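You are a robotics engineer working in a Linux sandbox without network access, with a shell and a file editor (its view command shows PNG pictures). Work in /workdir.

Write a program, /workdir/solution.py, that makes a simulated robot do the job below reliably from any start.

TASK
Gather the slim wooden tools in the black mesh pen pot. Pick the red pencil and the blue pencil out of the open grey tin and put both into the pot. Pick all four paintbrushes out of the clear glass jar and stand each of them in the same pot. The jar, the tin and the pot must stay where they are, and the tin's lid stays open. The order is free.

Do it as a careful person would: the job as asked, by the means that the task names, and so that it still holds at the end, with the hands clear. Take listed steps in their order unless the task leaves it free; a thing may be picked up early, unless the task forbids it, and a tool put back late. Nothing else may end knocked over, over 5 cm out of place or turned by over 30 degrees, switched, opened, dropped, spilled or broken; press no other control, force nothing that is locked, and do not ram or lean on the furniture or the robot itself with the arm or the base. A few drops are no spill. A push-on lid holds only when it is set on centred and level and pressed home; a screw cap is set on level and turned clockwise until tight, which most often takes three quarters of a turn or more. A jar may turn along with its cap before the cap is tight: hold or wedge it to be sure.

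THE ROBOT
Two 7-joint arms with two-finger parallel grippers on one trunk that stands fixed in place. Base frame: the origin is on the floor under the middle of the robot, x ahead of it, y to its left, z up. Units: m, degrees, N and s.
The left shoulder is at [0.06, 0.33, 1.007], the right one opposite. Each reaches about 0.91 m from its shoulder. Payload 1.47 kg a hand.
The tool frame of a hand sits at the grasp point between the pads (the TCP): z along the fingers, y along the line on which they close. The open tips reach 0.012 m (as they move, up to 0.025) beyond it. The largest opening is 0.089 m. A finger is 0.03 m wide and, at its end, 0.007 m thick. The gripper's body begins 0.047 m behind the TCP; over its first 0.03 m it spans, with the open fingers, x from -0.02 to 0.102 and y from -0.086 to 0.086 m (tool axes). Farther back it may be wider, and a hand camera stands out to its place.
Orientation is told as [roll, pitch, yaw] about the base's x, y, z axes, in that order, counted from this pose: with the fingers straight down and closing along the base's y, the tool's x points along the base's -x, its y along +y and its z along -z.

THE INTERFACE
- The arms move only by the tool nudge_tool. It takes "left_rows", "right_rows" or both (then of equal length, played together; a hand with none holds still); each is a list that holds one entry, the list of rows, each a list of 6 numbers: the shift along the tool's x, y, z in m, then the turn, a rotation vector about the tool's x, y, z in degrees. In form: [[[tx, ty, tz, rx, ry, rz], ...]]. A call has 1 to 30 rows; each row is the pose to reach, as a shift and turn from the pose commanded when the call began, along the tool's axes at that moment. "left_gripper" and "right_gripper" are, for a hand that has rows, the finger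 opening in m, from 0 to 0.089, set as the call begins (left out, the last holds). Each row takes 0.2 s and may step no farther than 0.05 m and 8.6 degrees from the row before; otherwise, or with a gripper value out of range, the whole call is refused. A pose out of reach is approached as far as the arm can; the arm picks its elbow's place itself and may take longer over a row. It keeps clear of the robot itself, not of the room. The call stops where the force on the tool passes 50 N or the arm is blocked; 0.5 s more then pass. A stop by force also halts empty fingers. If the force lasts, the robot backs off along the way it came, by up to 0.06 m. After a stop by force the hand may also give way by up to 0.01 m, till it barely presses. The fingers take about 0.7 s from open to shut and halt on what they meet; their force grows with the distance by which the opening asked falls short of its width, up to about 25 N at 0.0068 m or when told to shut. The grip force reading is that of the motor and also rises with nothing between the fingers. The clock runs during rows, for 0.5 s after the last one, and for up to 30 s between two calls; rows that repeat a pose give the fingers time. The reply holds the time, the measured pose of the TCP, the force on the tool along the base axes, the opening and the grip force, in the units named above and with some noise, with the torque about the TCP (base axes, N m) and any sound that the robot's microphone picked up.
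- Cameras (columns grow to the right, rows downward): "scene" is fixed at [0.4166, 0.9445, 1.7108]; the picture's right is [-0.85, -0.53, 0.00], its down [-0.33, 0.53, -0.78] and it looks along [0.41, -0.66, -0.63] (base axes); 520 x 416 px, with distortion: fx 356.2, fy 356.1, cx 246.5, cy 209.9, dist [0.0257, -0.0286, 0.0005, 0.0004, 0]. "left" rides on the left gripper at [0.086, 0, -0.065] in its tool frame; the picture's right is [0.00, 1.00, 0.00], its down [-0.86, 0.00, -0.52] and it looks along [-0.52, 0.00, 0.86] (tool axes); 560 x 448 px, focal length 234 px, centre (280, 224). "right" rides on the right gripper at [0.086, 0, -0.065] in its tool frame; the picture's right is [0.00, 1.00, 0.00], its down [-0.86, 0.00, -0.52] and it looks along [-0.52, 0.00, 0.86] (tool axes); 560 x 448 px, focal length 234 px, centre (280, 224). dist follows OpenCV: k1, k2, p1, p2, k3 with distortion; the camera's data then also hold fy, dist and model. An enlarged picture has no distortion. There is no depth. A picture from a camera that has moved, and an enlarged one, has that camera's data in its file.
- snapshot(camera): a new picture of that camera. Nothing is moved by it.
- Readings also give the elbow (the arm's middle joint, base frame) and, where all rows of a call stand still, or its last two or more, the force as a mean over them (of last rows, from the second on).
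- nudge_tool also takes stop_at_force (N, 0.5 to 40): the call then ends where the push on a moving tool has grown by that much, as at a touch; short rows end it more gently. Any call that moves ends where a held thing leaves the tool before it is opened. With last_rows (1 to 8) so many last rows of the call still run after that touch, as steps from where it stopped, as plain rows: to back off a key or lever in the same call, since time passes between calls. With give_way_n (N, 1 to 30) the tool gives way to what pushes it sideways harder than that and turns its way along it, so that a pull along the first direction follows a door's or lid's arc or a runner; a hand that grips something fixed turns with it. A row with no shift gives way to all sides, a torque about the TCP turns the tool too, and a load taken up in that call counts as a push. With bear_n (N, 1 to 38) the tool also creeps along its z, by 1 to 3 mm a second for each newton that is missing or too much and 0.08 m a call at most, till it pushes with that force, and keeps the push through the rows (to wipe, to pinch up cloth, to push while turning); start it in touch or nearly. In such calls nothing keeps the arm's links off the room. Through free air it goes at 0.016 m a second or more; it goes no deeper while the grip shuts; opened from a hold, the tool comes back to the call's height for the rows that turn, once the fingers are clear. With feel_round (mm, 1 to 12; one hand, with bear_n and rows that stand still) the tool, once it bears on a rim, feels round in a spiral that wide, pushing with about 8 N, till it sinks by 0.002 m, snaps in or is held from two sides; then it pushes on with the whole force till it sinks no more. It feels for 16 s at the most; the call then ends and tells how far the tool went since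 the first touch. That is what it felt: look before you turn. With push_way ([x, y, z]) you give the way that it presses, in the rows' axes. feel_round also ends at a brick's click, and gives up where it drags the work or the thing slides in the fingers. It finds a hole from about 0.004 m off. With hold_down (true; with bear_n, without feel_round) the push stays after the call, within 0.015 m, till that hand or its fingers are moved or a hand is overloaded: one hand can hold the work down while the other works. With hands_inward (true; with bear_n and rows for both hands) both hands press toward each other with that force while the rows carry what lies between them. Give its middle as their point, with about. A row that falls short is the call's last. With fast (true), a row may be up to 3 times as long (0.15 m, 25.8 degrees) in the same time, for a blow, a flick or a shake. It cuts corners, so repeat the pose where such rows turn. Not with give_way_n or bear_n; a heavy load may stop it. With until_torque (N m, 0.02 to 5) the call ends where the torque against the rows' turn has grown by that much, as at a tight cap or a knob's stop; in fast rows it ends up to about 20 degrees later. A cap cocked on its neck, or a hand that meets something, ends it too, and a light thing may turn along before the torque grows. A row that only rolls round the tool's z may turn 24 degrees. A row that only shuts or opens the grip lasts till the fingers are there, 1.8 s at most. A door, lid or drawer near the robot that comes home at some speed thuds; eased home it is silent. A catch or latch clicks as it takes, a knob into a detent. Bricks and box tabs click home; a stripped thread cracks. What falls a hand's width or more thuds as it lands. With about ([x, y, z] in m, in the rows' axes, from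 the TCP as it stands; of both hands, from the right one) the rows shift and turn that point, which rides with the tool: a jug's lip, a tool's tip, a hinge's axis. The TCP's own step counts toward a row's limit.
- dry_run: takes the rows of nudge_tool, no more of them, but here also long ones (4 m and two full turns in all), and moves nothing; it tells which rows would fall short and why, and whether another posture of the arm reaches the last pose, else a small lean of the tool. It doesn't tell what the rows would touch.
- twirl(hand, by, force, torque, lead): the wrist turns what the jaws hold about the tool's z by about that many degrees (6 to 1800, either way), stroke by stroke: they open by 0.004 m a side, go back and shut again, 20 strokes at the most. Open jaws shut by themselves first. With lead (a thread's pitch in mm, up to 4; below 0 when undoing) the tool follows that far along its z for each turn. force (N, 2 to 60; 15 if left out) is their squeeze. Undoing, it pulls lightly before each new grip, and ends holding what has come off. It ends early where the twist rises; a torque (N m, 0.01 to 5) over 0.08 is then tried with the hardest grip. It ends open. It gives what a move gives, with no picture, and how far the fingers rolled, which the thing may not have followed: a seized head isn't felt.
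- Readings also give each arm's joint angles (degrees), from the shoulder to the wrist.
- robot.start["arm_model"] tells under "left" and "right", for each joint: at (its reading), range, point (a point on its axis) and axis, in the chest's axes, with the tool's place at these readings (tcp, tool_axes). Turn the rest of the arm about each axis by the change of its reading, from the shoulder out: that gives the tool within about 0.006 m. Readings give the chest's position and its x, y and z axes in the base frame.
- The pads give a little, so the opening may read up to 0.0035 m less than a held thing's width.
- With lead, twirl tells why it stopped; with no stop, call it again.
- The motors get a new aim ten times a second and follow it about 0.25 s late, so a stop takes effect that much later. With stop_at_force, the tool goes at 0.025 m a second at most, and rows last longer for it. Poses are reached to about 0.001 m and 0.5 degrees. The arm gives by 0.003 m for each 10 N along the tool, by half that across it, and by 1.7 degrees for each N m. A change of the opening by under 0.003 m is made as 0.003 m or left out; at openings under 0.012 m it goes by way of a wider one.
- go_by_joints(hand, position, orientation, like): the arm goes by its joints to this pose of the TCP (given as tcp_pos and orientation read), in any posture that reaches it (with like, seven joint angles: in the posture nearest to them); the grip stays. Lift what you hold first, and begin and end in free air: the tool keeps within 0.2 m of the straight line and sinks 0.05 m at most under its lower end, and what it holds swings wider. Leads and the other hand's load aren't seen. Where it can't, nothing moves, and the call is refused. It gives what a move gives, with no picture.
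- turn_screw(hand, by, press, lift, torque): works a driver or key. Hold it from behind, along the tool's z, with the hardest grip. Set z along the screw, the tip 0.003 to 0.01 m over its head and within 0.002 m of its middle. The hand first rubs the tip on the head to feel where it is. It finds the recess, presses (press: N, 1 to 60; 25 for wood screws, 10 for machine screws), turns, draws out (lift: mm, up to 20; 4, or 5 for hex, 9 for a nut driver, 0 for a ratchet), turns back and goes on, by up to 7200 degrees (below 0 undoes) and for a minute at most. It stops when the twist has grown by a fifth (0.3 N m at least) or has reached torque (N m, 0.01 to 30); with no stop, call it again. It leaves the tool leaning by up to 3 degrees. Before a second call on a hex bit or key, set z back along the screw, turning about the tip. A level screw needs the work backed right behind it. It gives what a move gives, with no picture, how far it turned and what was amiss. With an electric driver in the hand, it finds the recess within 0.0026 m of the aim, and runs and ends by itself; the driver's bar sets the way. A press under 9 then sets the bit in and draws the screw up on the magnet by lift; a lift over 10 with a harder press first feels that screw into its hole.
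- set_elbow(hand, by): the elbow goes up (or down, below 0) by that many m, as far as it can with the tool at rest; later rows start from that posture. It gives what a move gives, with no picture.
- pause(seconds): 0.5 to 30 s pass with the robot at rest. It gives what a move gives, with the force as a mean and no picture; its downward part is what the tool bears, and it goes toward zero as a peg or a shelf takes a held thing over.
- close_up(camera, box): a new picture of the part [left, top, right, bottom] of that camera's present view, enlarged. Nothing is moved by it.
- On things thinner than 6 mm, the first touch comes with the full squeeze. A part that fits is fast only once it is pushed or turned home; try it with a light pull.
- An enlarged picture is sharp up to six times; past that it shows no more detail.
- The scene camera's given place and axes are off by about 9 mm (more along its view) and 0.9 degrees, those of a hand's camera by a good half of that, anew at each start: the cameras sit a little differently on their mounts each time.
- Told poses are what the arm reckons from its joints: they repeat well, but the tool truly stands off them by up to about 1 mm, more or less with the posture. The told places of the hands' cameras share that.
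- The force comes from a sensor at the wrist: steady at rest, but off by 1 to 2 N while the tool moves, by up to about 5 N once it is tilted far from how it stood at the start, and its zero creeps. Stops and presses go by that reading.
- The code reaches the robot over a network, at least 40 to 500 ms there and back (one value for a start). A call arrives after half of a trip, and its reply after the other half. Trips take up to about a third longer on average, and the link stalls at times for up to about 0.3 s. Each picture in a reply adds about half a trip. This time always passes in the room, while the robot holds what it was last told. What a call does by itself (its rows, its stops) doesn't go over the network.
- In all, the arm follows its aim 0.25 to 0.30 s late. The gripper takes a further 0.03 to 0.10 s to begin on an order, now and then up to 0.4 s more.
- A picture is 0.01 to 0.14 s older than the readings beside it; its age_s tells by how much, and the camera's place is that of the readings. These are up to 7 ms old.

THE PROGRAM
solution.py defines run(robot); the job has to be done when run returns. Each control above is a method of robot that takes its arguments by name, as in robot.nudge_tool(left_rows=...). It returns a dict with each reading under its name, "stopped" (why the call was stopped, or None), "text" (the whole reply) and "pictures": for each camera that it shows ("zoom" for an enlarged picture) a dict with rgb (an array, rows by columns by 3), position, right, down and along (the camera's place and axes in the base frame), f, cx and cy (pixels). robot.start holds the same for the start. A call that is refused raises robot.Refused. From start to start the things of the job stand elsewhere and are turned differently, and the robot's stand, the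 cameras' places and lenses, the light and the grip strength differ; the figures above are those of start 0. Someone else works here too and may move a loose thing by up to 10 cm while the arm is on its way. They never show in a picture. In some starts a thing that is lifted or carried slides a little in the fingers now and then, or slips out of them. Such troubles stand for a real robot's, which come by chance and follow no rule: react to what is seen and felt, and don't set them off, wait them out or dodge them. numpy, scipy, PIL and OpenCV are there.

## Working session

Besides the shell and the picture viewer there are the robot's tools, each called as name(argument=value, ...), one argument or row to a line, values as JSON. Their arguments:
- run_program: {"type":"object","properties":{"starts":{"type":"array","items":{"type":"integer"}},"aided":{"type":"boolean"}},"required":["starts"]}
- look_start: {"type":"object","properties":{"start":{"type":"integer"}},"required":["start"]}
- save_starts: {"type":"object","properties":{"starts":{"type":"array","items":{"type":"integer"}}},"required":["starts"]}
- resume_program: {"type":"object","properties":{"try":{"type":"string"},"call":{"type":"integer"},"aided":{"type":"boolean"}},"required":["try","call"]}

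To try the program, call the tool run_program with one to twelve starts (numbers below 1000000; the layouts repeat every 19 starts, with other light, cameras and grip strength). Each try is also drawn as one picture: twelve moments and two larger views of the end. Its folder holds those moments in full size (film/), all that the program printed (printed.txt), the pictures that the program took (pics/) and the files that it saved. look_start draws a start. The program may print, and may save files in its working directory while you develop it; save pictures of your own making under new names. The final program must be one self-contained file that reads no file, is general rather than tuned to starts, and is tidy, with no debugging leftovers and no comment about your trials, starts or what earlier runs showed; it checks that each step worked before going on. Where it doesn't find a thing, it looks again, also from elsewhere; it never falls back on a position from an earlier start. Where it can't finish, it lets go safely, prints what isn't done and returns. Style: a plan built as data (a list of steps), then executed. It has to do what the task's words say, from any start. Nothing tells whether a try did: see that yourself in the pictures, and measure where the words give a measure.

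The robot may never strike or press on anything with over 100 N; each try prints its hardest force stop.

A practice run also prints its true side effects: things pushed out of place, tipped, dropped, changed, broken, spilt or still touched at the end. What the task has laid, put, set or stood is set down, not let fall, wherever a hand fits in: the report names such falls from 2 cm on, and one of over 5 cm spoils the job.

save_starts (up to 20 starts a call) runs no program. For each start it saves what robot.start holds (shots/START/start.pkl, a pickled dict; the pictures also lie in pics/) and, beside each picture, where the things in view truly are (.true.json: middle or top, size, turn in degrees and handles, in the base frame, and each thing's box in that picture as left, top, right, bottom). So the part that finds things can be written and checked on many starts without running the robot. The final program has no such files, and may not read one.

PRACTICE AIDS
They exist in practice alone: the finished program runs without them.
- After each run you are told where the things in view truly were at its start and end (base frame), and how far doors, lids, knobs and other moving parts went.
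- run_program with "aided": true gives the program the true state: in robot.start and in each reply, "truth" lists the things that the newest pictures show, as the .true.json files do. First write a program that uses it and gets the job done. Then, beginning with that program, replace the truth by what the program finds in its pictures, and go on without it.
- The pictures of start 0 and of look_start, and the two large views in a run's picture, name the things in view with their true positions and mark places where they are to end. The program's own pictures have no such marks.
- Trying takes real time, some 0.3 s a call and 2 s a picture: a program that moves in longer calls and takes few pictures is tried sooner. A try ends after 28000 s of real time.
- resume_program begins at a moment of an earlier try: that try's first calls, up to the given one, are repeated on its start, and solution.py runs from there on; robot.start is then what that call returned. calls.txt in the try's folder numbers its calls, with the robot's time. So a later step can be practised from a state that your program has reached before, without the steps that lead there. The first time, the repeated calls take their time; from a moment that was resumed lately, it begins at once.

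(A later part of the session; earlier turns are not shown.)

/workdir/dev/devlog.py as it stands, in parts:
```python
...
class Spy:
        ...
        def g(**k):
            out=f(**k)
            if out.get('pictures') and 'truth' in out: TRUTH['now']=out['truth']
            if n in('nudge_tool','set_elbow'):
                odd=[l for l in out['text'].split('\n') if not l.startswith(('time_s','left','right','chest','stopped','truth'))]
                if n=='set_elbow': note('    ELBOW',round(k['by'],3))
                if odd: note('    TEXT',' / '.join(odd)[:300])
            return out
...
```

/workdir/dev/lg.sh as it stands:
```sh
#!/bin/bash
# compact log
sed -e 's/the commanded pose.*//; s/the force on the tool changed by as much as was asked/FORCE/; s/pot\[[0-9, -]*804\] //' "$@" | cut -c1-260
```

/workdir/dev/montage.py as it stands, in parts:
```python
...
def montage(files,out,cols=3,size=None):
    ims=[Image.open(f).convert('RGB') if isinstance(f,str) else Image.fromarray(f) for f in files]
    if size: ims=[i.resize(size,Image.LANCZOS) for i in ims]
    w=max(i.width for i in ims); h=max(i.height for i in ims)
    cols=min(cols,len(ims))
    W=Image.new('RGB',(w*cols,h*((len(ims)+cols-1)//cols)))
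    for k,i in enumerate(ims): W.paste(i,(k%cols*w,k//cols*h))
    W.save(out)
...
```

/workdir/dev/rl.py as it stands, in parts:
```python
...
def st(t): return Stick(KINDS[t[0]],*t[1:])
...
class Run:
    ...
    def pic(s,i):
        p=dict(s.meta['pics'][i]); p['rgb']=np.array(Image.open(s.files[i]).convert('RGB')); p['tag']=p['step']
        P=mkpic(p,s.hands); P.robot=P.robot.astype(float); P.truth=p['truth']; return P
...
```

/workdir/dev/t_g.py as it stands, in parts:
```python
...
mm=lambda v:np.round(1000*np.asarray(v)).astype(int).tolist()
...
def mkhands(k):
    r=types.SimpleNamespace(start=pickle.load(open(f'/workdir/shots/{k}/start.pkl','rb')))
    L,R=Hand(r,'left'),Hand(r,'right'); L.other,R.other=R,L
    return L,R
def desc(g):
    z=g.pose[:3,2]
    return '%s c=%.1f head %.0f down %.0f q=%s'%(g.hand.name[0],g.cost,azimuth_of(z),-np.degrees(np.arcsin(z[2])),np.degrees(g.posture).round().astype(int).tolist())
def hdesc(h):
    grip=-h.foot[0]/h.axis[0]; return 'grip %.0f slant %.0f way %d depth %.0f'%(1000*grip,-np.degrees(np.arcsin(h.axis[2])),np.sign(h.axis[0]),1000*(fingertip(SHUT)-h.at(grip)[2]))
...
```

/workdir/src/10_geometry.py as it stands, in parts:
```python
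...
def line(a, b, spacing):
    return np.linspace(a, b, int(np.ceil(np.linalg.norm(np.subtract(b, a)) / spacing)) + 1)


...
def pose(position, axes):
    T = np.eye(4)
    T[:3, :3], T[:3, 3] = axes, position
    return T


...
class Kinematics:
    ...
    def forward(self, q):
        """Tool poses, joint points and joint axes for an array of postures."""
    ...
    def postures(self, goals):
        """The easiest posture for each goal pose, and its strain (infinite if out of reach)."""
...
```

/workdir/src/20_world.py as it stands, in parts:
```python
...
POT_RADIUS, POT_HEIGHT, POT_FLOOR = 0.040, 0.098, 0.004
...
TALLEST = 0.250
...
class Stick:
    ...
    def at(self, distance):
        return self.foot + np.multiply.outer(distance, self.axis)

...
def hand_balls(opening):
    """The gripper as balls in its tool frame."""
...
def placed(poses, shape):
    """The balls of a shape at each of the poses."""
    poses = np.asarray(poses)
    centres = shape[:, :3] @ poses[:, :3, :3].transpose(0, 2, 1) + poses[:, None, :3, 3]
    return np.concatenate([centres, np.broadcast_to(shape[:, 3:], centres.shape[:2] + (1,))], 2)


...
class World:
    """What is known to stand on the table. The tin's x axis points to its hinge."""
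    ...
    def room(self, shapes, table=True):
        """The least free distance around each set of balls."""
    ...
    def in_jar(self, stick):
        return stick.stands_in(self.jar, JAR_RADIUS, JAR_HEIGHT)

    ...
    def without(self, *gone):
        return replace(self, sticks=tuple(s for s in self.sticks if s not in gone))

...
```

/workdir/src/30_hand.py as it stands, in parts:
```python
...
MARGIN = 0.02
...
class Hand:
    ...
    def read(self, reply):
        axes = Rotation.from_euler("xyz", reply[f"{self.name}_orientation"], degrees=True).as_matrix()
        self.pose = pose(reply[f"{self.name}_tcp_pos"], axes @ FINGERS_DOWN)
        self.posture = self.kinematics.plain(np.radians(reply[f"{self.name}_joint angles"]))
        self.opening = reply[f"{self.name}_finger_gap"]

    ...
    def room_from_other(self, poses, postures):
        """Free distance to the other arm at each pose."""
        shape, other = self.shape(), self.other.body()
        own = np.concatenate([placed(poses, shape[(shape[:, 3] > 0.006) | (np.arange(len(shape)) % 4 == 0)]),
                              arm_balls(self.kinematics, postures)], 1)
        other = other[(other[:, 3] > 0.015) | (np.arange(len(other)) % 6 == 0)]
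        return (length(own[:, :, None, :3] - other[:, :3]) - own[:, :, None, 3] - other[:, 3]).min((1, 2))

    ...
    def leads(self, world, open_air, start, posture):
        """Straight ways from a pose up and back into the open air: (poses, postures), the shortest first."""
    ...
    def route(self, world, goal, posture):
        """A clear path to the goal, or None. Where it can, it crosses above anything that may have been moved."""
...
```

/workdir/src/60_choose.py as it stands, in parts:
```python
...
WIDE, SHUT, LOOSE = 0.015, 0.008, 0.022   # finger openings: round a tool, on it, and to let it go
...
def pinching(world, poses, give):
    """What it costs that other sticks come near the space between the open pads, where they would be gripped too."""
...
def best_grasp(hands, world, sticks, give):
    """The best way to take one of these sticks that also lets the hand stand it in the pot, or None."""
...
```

```bash
cd /workdir && for s in 13 9; do grep -B3 'jar has been' runs/011_start$s/log.txt | grep -E 'vessel|grasp' | head -4| dev/lg.sh | cut -c1-170; done; sed -n 84,96p runs/011_start10/log.txt | grep -v truth| dev/lg.sh | cut -c1-200;  sed -n 200,262p runs/011_start10/log.txt | grep -v seen | dev/lg.sh | sed 's/brush.*pen/pen/' | cut -c1-190
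```

```text
  vessel jar_score [624, -261, 799] 0.20 pic 53
  vessel jar_score [620, -244, 799] 0.15 pic 54
  vessel jar_score [601, -280, 799] 0.19 pic 71
  vessel jar_score [607, -256, 799] 0.14 pic 80
  vessel jar_score [660, -201, 799] 0.20 pic 53
  vessel jar_score [670, -183, 799] 0.19 pic 62
  vessel jar_score [701, -215, 799] 0.17 pic 103
  vessel jar_score [694, -235, 799] 0.19 pic 112
== put the red pencil into the pot (real 179 s, pic 33)
    play l t=195.6 [530, 341, 1050] miss 0.8 0.3 gap 0.0216 F [0.6, 1.0, 0.0] [18, -20, -23, 131, 14, 45, 9]  
    play l t=197.4 [530, 341, 1011] miss 0.2 0.1 gap 0.0216 F [0.6, 0.9, -0.1] [19, -18, -24, 136, 17, 38, 5]  
    play l t=201.6 [518, 222, 1012] miss 1.2 0.2 gap 0.0216 F [1.1, 0.7, 0.1] [22, -16, -2, 135, -30, 42, 4]  
  vessel refine_tin [620, 271, 799] 0.62 pic 36
  seen in tin red pencil 0.87 foot[588, 357, 804] mid[588, 270, 804] lean 90 to -90
  grasp left c=6.1 at [589, 229, 827] head -180 down 86 q=[7, 26, 4, 106, -1, 52, -79] | grip 128.0 slant 0.0 way 1 depth 3.8 | red pencil 0.87 foot[588, 357, 804] mid[588, 270, 804] lean 90 to -90 (r
    play l t=211.3 [598, 228, 956] miss 0.8 0.3 gap 0.0216 F [0.4, 0.1, 0.2] [15, 18, -6, 94, 3, 71, -81]  
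  aim 0.78 side 0.4 along -4.0 pic 37
    play l t=213.5 [593, 229, 877] miss 0.7 0.2 gap 0.0148 F [0.2, 0.2, 0.1] [18, 22, -8, 103, 5, 59, -82]  
  aim 0.89 side -0.9 along -45.0 pic 38
  TROUBLE the red pencil has been moved
    ELBOW 0.056
    play r t=442.2 [534, -316, 1079] miss 0.5 0.1 gap 0.0888 F [-0.6, 0.2, -0.6] [28, -29, -32, 141, 47, 31, -76]  
  vessel jar_score [624, -210, 799] 0.60 pic 79
    play r t=444.7 [585, -274, 1034] miss 0.4 0.2 gap 0.0144 F [-0.1, 0.2, -0.4] [42, -15, -39, 135, 66, 25, -89]  
  vessel jar_score [625, -209, 799] 0.65 pic 80
    play r t=448.1 [617, -248, 1005] miss 0.7 0.2 gap 0.0144 F [-0.6, -0.1, -0.5] [45, -3, -42, 129, 81, 27, -99]  
    play r t=449.9 [617, -248, 1005] miss 0.5 0.1 gap 0.0068 F [-0.3, 0.2, -0.5] [45, -3, -42, 129, 81, 27, -99]  
    play r t=454.2 [622, -268, 1254] miss 0.9 0.2 gap 0.0068 F [0.1, -0.1, -0.4] [33, -12, -32, 104, 37, 46, -51]  
  placing right c=3.3 at [762, 74, 983] head 34 down 45 q=[28, 44, 2, 72, 5, 19, 24] | grip 180.0 slant 36.0 way 1 depth 0.7 | red brush 0.93 foot[722, 144, 806] mid[756, 106, 906] lean 27 t
    play r t=459.8 [810, 20, 1127] miss 0.9 0.2 gap 0.0068 F [0.0, 0.1, -0.2] [30, 55, -23, 30, 32, 54, 15]  
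    play r t=461.7 [810, 21, 1126] miss 1.6 0.2 gap 0.0068 F [-0.1, 0.2, -0.5] [28, 59, -23, 22, 32, 57, 16]  
    ELBOW 0.016
    play r t=463.2 [810, 21, 1127] miss 0.9 0.2 gap 0.0068 F [-0.2, 0.0, -0.1] [28, 59, -23, 22, 32, 57, 16]  
  load grip 179.0 slant 36.5 way 1 depth -1.6 | red brush 0.96 foot[774, 91, 948] mid[807, 54, 1048] lean 26 to -49 | pot [747, 133, 799] 0.19 pic 82
      truth pencil[588, 270, 806]0 pot[747, 133, 849]0 tin[622, 270, 829]0 jar[625, -210, 875]0
    play r t=467.1 [797, 33, 1091] miss 1.1 0.1 gap 0.0068 F [-0.3, 0.0, -0.6] [36, 48, -23, 49, 32, 43, 11]  
  load grip 176.6 slant 36.3 way 1 depth -2.3 | red brush 0.93 foot[759, 103, 914] mid[793, 65, 1015] lean 27 to -48 | pot [747, 133, 799] 0.25 pic 84
      truth pencil[588, 270, 806]0 pot[747, 133, 849]0 tin[622, 270, 829]0 jar[625, -210, 875]0
    play r t=473.3 [760, 73, 983] miss 0.7 0.2 gap 0.0068 F [0.0, 0.0, -0.5] [43, 45, -20, 71, 35, 24, 7]  
  load grip 139.9 slant 33.1 way 1 depth -3.8 | red brush 0.30 foot[727, 129, 840] mid[767, 93, 939] lean 28 to -42 | pot [747, 133, 799] 0.35 pic 86
      truth pencil[588, 270, 806]0 pot[747, 133, 849]0 tin[622, 270, 829]0 jar[625, -210, 875]0
  TROUBLE the red brush did not go down into the pot
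    play r t=478.2 [792, 44, 1062] miss 0.5 0.2 gap 0.0068 F [0.1, 0.5, -0.2] [37, 47, -21, 55, 32, 38, 10]  
    play l t=480.9 [635, 220, 1133] miss 0.6 0.3 gap 0.0216 F [0.5, 1.2, 0.2] [-6, -2, 12, 105, 21, 48, 81]  
    play l t=483.9 [576, 122, 1109] miss 0.8 0.3 gap 0.0216 F [1.4, 1.1, 0.3] [-2, -12, 27, 122, -37, 32, 90]  
    play l t=486.7 [619, 101, 1140] miss 0.6 0.2 gap 0.0216 F [0.8, 1.0, -0.1] [4, 4, 27, 96, -31, 56, 29]  
  vessel pot_score [746, 134, 799] 0.50 pic 90
      truth pencil[588, 270, 806]0 pot[747, 133, 849]0 tin[622, 270, 829]0 jar[625, -210, 875]0
    play l t=494.0 [571, 306, 1151] miss 1.0 0.1 gap 0.0216 F [0.5, 1.4, 0.0] [-10, -18, 2, 121, 43, 49, 58]  
  placing right c=2.8 at [746, 92, 952] head 16 down 49 q=[40, 47, -11, 69, -11, 26, 56] | grip 139.9 slant 33.1 way 1 depth -3.8 | red brush 0.30 foot[722, 144, 806] mid[756, 106, 906] lean
    play r t=496.7 [794, 38, 1096] miss 0.4 0.3 gap 0.0068 F [-0.1, -0.2, -0.1] [39, 55, -32, 34, 21, 54, 35]  
  load grip 176.3 slant 36.2 way 1 depth -2.8 | red brush 0.93 foot[768, 101, 915] mid[796, 64, 1017] lean 24 to -53 | pot [747, 134, 799] 0.18 pic 92
      truth pencil[588, 270, 806]0 pot[747, 133, 849]0 tin[622, 270, 829]0 jar[625, -210, 875]0
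  TROUBLE the pot or the held tool has moved
    play r t=498.6 [793, 38, 1109] miss 37.0 0.4 gap 0.0068 F [-0.2, 0.1, -0.5] [34, 60, -30, 22, 21, 60, 37]  
    play l t=501.3 [717, 272, 1134] miss 0.6 0.2 gap 0.0216 F [0.0, 0.7, 0.5] [-9, 35, 4, 49, 31, 89, 40]  
    play l t=503.9 [628, 210, 1134] miss 0.6 0.4 gap 0.0216 F [0.3, 1.1, -0.1] [9, -4, -1, 107, 16, 45, 90]  
    play l t=509.1 [622, 197, 1135] miss 0.3 0.3 gap 0.0216 F [0.7, 1.2, 0.0] [15, -4, -4, 108, 13, 45, -64]  
    play l t=512.0 [619, 191, 1135] miss 0.5 0.2 gap 0.0216 F [0.6, 1.1, -0.1] [18, -5, -7, 108, 13, 45, -142]  
  vessel pot_score [747, 135, 799] 0.50 pic 96
      truth pencil[588, 270, 806]0 pot[747, 133, 849]0 tin[622, 270, 829]0 jar[625, -210, 875]0
    play l t=519.4 [589, 272, 1144] miss 0.2 0.3 gap 0.0216 F [0.6, 1.2, -0.1] [4, -14, -5, 117, 32, 46, -8]  
    play l t=522.3 [571, 307, 1151] miss 0.2 0.1 gap 0.0216 F [0.7, 1.3, 0.1] [-5, -18, -2, 121, 42, 48, 59]  
  placing right c=3.4 at [748, 76, 985] head 23 down 46 q=[36, 41, -7, 76, -6, 20, 45] | grip 176.3 slant 36.2 way 1 depth -2.8 | red brush 0.93 foot[723, 144, 806] mid[750, 105, 908] lean 2
    play r t=524.9 [785, 20, 1129] miss 0.3 0.5 gap 0.0068 F [0.1, 0.0, -0.3] [38, 43, -24, 51, 19, 44, 26]  
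  load grip 179.5 slant 36.7 way 1 depth -0.8 | red brush 0.96 foot[761, 89, 947] mid[787, 50, 1050] lean 24 to -56 | pot [746, 135, 799] 0.21 pic 98
      truth pencil[588, 270, 806]0 pot[747, 133, 849]0 tin[622, 270, 829]0 jar[625, -210, 875]0
    play r t=527.9 [778, 35, 1093] miss 0.6 0.1 gap 0.0068 F [-0.3, 0.0, -0.3] [41, 42, -24, 59, 19, 38, 27]  
  load grip 177.1 slant 35.9 way 1 depth -3.2 | red brush 0.97 foot[751, 104, 912] mid[779, 65, 1014] lean 25 to -54 | pot [748, 134, 799] 0.27 pic 100
      truth pencil[588, 270, 806]0 pot[747, 133, 849]0 tin[622, 270, 829]0 jar[625, -210, 875]0
    play r t=534.0 [749, 74, 986] miss 0.8 0.3 gap 0.0068 F [0.1, 0.1, -0.2] [48, 43, -24, 75, 18, 21, 30]  
  load grip 124.1 slant 34.5 way 1 depth -3.1 | red brush 0.42 foot[733, 125, 854] mid[763, 86, 956] lean 26 to -52 | pot [747, 136, 799] 0.37 pic 102
      truth pencil[588, 270, 806]0 pot[747, 133, 849]0 tin[622, 270, 829]0 jar[625, -210, 875]0
  TROUBLE the red brush did not go down into the pot
    play r t=537.8 [748, 74, 1046] miss 1.0 0.2 gap 0.0068 F [0.0, 0.1, -0.5] [50, 41, -28, 70, 19, 29, 30]  
    play l t=542.5 [420, 450, 1170] miss 0.5 0.2 gap 0.0216 F [0.4, 0.2, 0.0] [5, -20, -25, 103, 6, 92, -78]  
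    play r t=547.5 [574, -16, 976] miss 0.7 0.1 gap 0.0068 F [-0.3, -0.1, -0.5] [43, 18, -25, 101, 48, 60, 86]  
    play r t=549.4 [574, -16, 880] miss 0.5 0.2 gap 0.0068 F [-0.1, -0.1, 0.4] [43, 26, -23, 106, 57, 52, 74]  
    play r t=552.0 [573, -16, 830] miss 0.4 0.3 gap 0.0068 F [0.0, 0.0, -0.6] [41, 31, -21, 106, 62, 48, 69]  
```

```bash
cd /workdir && python3 - <<'EOF'
exec(open('/workdir/dev/rl.py').read())
a=Run('runs/011_start13'); b=Run('runs/011_start10')
montage([a.pic(52).rgb,a.pic(53).rgb,b.pic(36).rgb,b.pic(37).rgb,b.pic(82).rgb,b.pic(84).rgb],'dev/m.png',3)
EOF
grep -n -B12 -m1 'pot\[694' runs/011_start10/log.txt | grep -v seen | dev/lg.sh | sed 's/brush.*pen/pen/' | cut -c1-190; grep -n -E 'pot\[' runs/011_start10/log.txt | sed 's/ .*pot\[/ /' | cut -c1-18 | uniq -f1 | head -20
```

```text
266-    play l t=565.2 [646, 280, 1102] miss 0.9 0.3 gap 0.0216 F [0.4, 1.1, 0.0] [9, 2, -16, 107, 51, 55, -10]  
267-    play l t=569.1 [609, 166, 1134] miss 0.4 0.2 gap 0.0216 F [1.1, 0.3, -0.1] [17, -6, 1, 110, -8, 42, 132]  
268-    play l t=574.2 [608, 152, 1134] miss 0.3 0.0 gap 0.0216 F [1.0, 0.5, 0.1] [24, -5, -4, 109, -10, 43, -22]  
269-    play l t=577.1 [607, 145, 1135] miss 0.3 0.1 gap 0.0216 F [1.1, 0.5, 0.2] [28, -5, -7, 109, -11, 43, -99]  
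270-  vessel pot_score [693, 134, 799] 0.47 pic 106
271-    play l t=583.0 [596, 282, 1102] miss 0.7 0.3 gap 0.0216 F [0.5, 1.1, -0.2] [20, -8, -26, 116, 48, 53, -11]  
272-    play l t=583.8 [596, 282, 1102] miss 0.8 0.1 gap 0.0216 F [0.2, 1.0, 0.2] [20, -8, -26, 116, 48, 53, -11]  
273-    play l t=587.4 [555, 167, 1134] miss 0.4 0.3 gap 0.0216 F [0.8, 0.5, 0.1] [8, -16, 10, 120, -4, 42, 129]  
274-    play l t=592.6 [554, 153, 1134] miss 1.0 0.2 gap 0.0216 F [0.9, 0.6, -0.1] [29, -15, -6, 119, -13, 43, -20]  
275-    play l t=595.5 [554, 146, 1135] miss 0.5 0.2 gap 0.0216 F [1.0, 0.3, 0.1] [42, -15, -17, 118, -18, 45, -94]  
276-  vessel pot_score [694, 134, 799] 0.49 pic 110
278:      truth pencil[588, 270, 806]0 jar[625, -210, 875]0 pot[694, 132, 849]0 tin[622, 270, 829]0
32: 747, 133, 849]
105: 747, 133, 849
278: 694, 132, 849
```

View /workdir/dev/m.png

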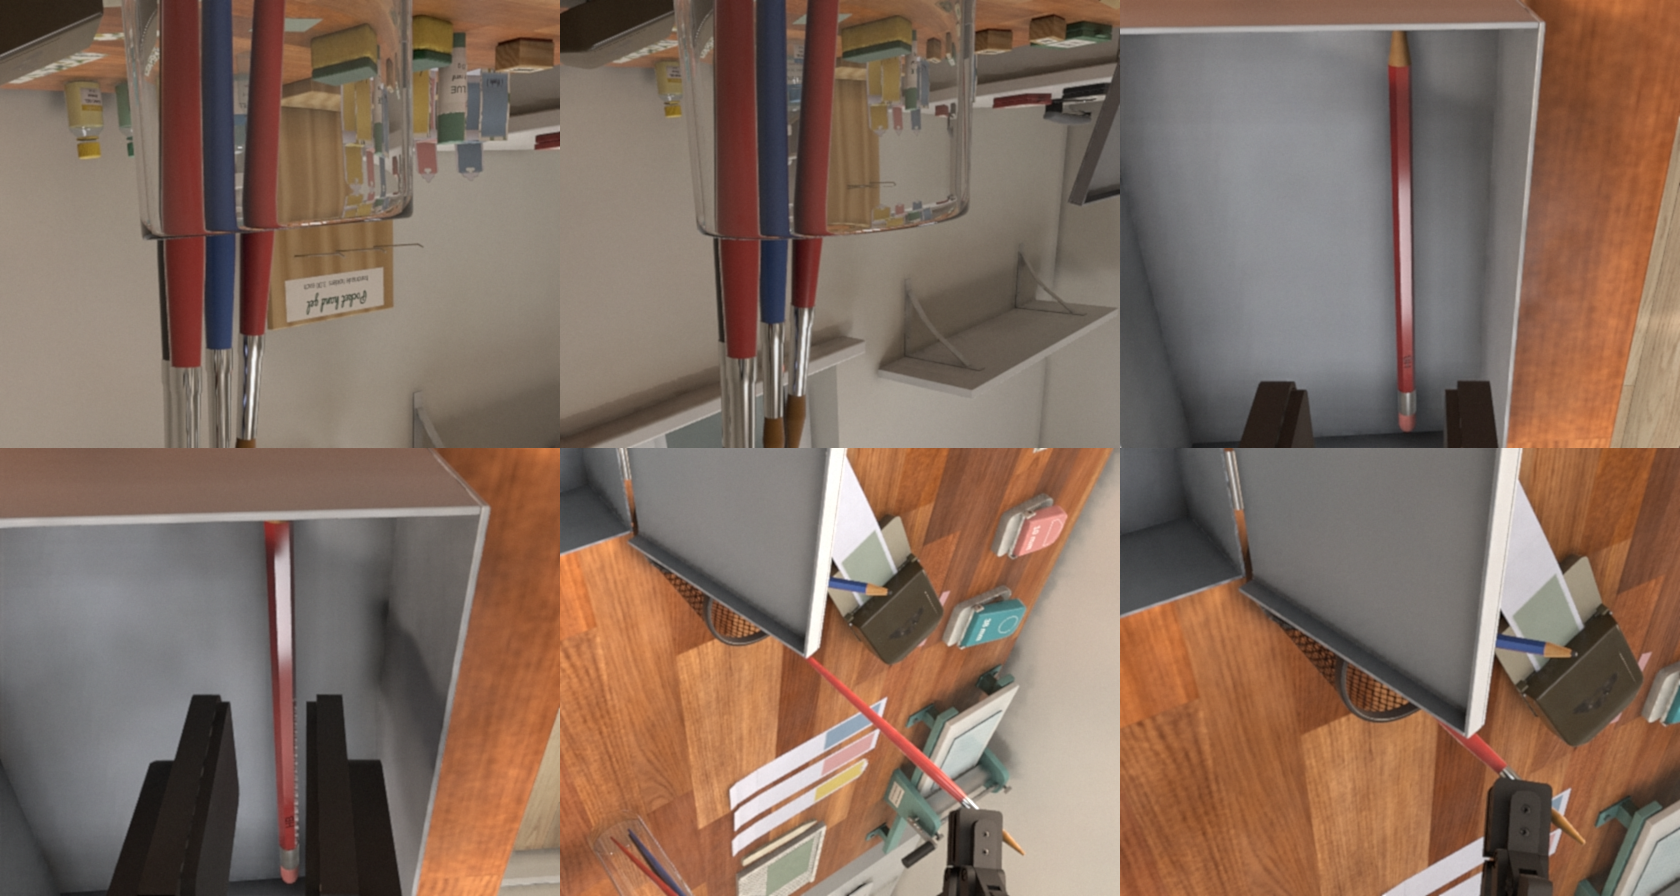

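```bash
cd /workdir && sed -n 236,290p runs/011_start5/log.txt | grep -E 'seen|truth|grasp|TROUB' | dev/lg.sh | cut -c1-170; cat > dev/t_jar.py <<'EOF'
exec(open('/workdir/dev/rl.py').read())
exec(open('/workdir/dev/t_g.py').read().split("if __name__")[0].split('\n',1)[1])
d=sys.argv[1]; r=Run(d); k=int(d.split('start')[1])%19; hands=mkhands(k)
for e in r.events:
    if e['what']=='jar' and (len(sys.argv)<3 or str(e['pic']) in sys.argv[2:]):
        found=[st(t) for t in e['found']]
        w=World(r.table,e['pot'],e['jar'],e['tin'],tuple(st(t) for t in e['known'])+tuple(found))
        found=[s for s in found if w.in_jar(s)]
        print('pic',e['pic'],[(s.colour,mm(s.at(.168)-w.jar)) for s in found])
        for give in (.002,.004):
            t0=time.time(); g=best_grasp(hands,w,found,give)
            print('   give',give,'%.0fs'%(time.time()-t0),g and (g.stick.colour,hdesc(g.held),desc(g),'pinch %.1f'%pinching(w.without(g.stick),g.pose[None],0.004)[0],'room %.1f'%(1000*w.without(g.stick).room(placed([g.pose],hand_balls(WIDE)),False)[0])))
EOF
python3 dev/t_jar.py runs/011_start5 94 102
```

```text
  seen in jar blue brush 0.84 foot[637, -204, 813] mid[644, -214, 925] lean 6 to -50
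  seen in jar black brush 0.84 foot[638, -215, 814] mid[641, -223, 926] lean 4 to -65
      truth brush[659, -44, 898]103 brush[641, -224, 926]87 brush[646, -216, 926]95 brush[662, -51, 897]87 pencil[650, -64, 876]60 pencil[652, -71, 877]60 jar[625, -210, 
  TROUBLE there is no way to take the blue brush
  seen in pot blue pencil 0.82 foot[600, -75, 806] mid[648, -63, 877] lean 35 to 14
  seen in pot red brush 0.77 foot[600, -79, 803] mid[663, -66, 896] lean 35 to 11
  seen in pot red brush 0.69 foot[600, -72, 795] mid[664, -60, 886] lean 36 to 11
      truth brush[659, -44, 898]103 brush[641, -224, 926]87 brush[646, -216, 926]95 brush[662, -51, 897]87 pencil[650, -64, 876]60 pencil[652, -71, 877]60 pot[634, -64, 8
  seen in jar black brush 0.89 foot[637, -215, 814] mid[642, -223, 926] lean 5 to -62
  seen in jar blue brush 1.12 foot[637, -204, 814] mid[645, -215, 925] lean 7 to -51
      truth brush[659, -44, 898]103 brush[641, -224, 926]87 brush[646, -216, 926]95 brush[662, -51, 897]87 pencil[650, -64, 876]60 pencil[652, -71, 877]60 jar[625, -210, 
  TROUBLE there is no way to take the black brush
  seen in pot blue pencil 0.87 foot[600, -75, 806] mid[648, -63, 877] lean 35 to 14
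  seen in pot red brush 0.50 foot[598, -64, 806] mid[657, -45, 900] lean 33 to 18
  seen in pot red pencil 0.98 foot[602, -72, 812] mid[650, -57, 883] lean 35 to 18
  seen in pot red brush 0.75 foot[603, -81, 800] mid[663, -67, 895] lean 33 to 14
      truth brush[659, -44, 898]103 brush[641, -224, 926]87 brush[646, -216, 926]95 brush[662, -51, 897]87 pencil[650, -64, 876]60 pencil[652, -71, 877]60 pot[634, -64, 8
  seen in jar black brush 0.96 foot[637, -215, 817] mid[641, -223, 929] lean 5 to -60
  seen in jar blue brush 1.17 foot[636, -204, 814] mid[645, -215, 926] lean 7 to -51
      truth brush[659, -44, 898]103 brush[641, -224, 926]87 brush[646, -216, 926]95 brush[662, -51, 897]87 pencil[650, -64, 876]60 pencil[652, -71, 877]60 jar[625, -210, 
  grasp right c=11.1 at [630, -243, 989] head 49 down 11 q=[-5, 8, -3, 129, 108, 61, 46] | grip 168.0 slant 12.0 way -1 depth 3.8 | black brush 0.96 foot[637, -215, 817] 
  TROUBLE the jar has been moved
pic 94 [('blue', [24, -9, 180]), ('black', [18, -17, 180])]
   give 0.002 2s None
   give 0.004 5s ('black', 'grip 168 slant 12 way -1 depth 4', 'r c=10.9 head 61 down 9 q=[-12, 16, -1, 121, 96, 72, 48]', 'pinch 6.6', 'room 5.1')
pic 102 [('black', [19, -18, 180]), ('blue', [25, -11, 180])]
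   give 0.002 1s None
   give 0.004 5s ('black', 'grip 168 slant 12 way -1 depth 4', 'r c=11.6 head 55 down 10 q=[-9, 12, -2, 125, 102, 67, 47]', 'pinch 7.1', 'room 5.2')
```

```bash
cd /workdir && sed -n 150,166p runs/011_start13/log.txt | grep -vE 'truth|seen'| dev/lg.sh | cut -c1-200; cat > dev/t_nr.py <<'EOF'
exec(open('/workdir/dev/rl.py').read())
exec(open('/workdir/dev/t_g.py').read().split("if __name__")[0].split('\n',1)[1])
d=sys.argv[1]; r=Run(d); k=int(d.split('start')[1])%19; hands={h.name:h for h in mkhands(k)}
for e in r.events:
    if e['what']=='noroute':
        w=World(e['table'],e['pot'],e['jar'],e['tin'],tuple(st(t) for t in e['known']))
        for n,(aim,q,op,held) in e['hands'].items():
            h=hands[n]; h.aim=h.pose=aim; h.posture=q; h.opening=op; h.held=held and st(held)
        h=hands[e['hand']]; goal=e['goal']
        (q,),(s,)=h.kinematics.postures([goal])
        print('pic',e['pic'],h.name,'from',mm(h.pose[:3,3]),np.degrees(h.posture).round(),'to',mm(goal[:3,3]),np.degrees(q).round(),'strain %.1f'%s,'held',bool(h.held),'other',mm(h.other.pose[:3,3]))
        print(' room',h.room(w,[h.aim,goal],np.array([h.posture,q])),'other',h.room_from_other([h.aim,goal],np.array([h.posture,q])))
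        for above in (POT_HEIGHT + 0.005 if h.held else TALLEST - MARGIN, 0.0):
            oa=replace(w,table=w.table+above)
            outs,ins=(list(itertools.islice(h.leads(w,oa,*end),6)) for end in ((h.aim,h.posture),(goal,q)))
            print(' above',above,'outs',[mm(p[-1][:3,3]) for p,_ in outs],'ins',[mm(p[-1][:3,3]) for p,_ in ins])
            for (a,qa),(b,qb) in itertools.product(outs[::5],ins[::5]):
                sw=line(qa[-1],qb[-1],.05); T=list(h.kinematics.forward(sw)[0])
                print('   swing room %.3f other %.3f'%(h.room(oa,T,sw).min(),h.room_from_other(T,sw).min()),'leads other %.3f %.3f'%(h.room_from_other(a,qa).min(),h.room_from_other(b,qb).min()))
        print(' route',h.route(w,goal,q) is not None)
EOF
python3 dev/t_nr.py runs/011_start13
```

```text
    play r t=401.0 [561, -371, 1137] miss 0.5 0.1 gap 0.0221 F [-0.4, 0.9, 0.8] [8, -4, -25, 100, 30, 78, 16]  
    play r t=402.6 [575, -390, 1134] miss 0.9 0.2 gap 0.0221 F [-0.3, 1.5, 0.9] [5, 3, -28, 93, 36, 83, 26]  
    play r t=406.1 [462, -323, 1103] miss 0.8 0.2 gap 0.0221 F [-1.4, -0.3, 1.5] [3, -46, -6, 153, 22, 30, 37]  
    play r t=412.2 [459, -313, 1104] miss 0.5 0.3 gap 0.0221 F [-1.3, -0.3, 1.4] [34, -55, -33, 153, -24, 31, -78]  
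    ELBOW 0.022
    play r t=413.9 [459, -313, 1103] miss 0.4 0.2 gap 0.0221 F [-1.6, -0.3, 1.3] [25, -51, -26, 153, -8, 29, -89]  
  vessel jar_score [625, -259, 799] 0.45 pic 62
  grasp right c=4.2 at [644, -225, 982] head -75 down 13 q=[45, 40, -16, 83, -61, 92, 113] | grip 168.0 slant 12.0 way 1 depth 3.8 | red brush 1.07 foot[619, -251, 813] mid[639, -247, 923] lean 11 to 
  TROUBLE there is no clear way for the right hand
    play r t=433.9 [424, -218, 1104] miss 1.0 0.1 gap 0.0221 F [-1.1, 0.5, 1.4] [8, -49, 0, 152, 38, 41, 18]  
pic 62 right from [459, -313, 1103] [ 25. -51. -26. 153.  -8.  29. -89.] to [610, -103, 1011] [ 55.  51. -18.  61. -54. 106. 105.] strain 2.0 held False other [442, 126, 1153]
 room [0.1571 0.045 ] other [ 0.3332 -0.0113]
 above 0.23 outs [[459, -313, 1103], [459, -313, 1133], [409, -315, 1103], [459, -313, 1173], [409, -315, 1133], [349, -318, 1103]] ins [[610, -103, 1121], [564, -122, 1121], [610, -103, 1171], [564, -122, 1171], [508, -145, 1121], [508, -145, 1171]]
   swing room 0.043 other -0.033 leads other 0.333 -0.044
   swing room 0.011 other -0.008 leads other 0.333 -0.057
   swing room 0.032 other -0.033 leads other 0.338 -0.044
   swing room 0.032 other -0.008 leads other 0.338 -0.057
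 above 0.0 outs [[459, -313, 1103], [459, -313, 1133], [409, -315, 1103], [459, -313, 1173], [409, -315, 1133], [349, -318, 1103]] ins [[610, -103, 1011], [610, -103, 1041], [564, -122, 1011], [610, -103, 1081], [564, -122, 1041], [508, -145, 1011]]
   swing room 0.026 other -0.019 leads other 0.333 -0.011
   swing room 0.074 other -0.001 leads other 0.333 -0.031
   swing room 0.045 other -0.022 leads other 0.338 -0.011
   swing room 0.081 other -0.002 leads other 0.338 -0.031
 route False
```

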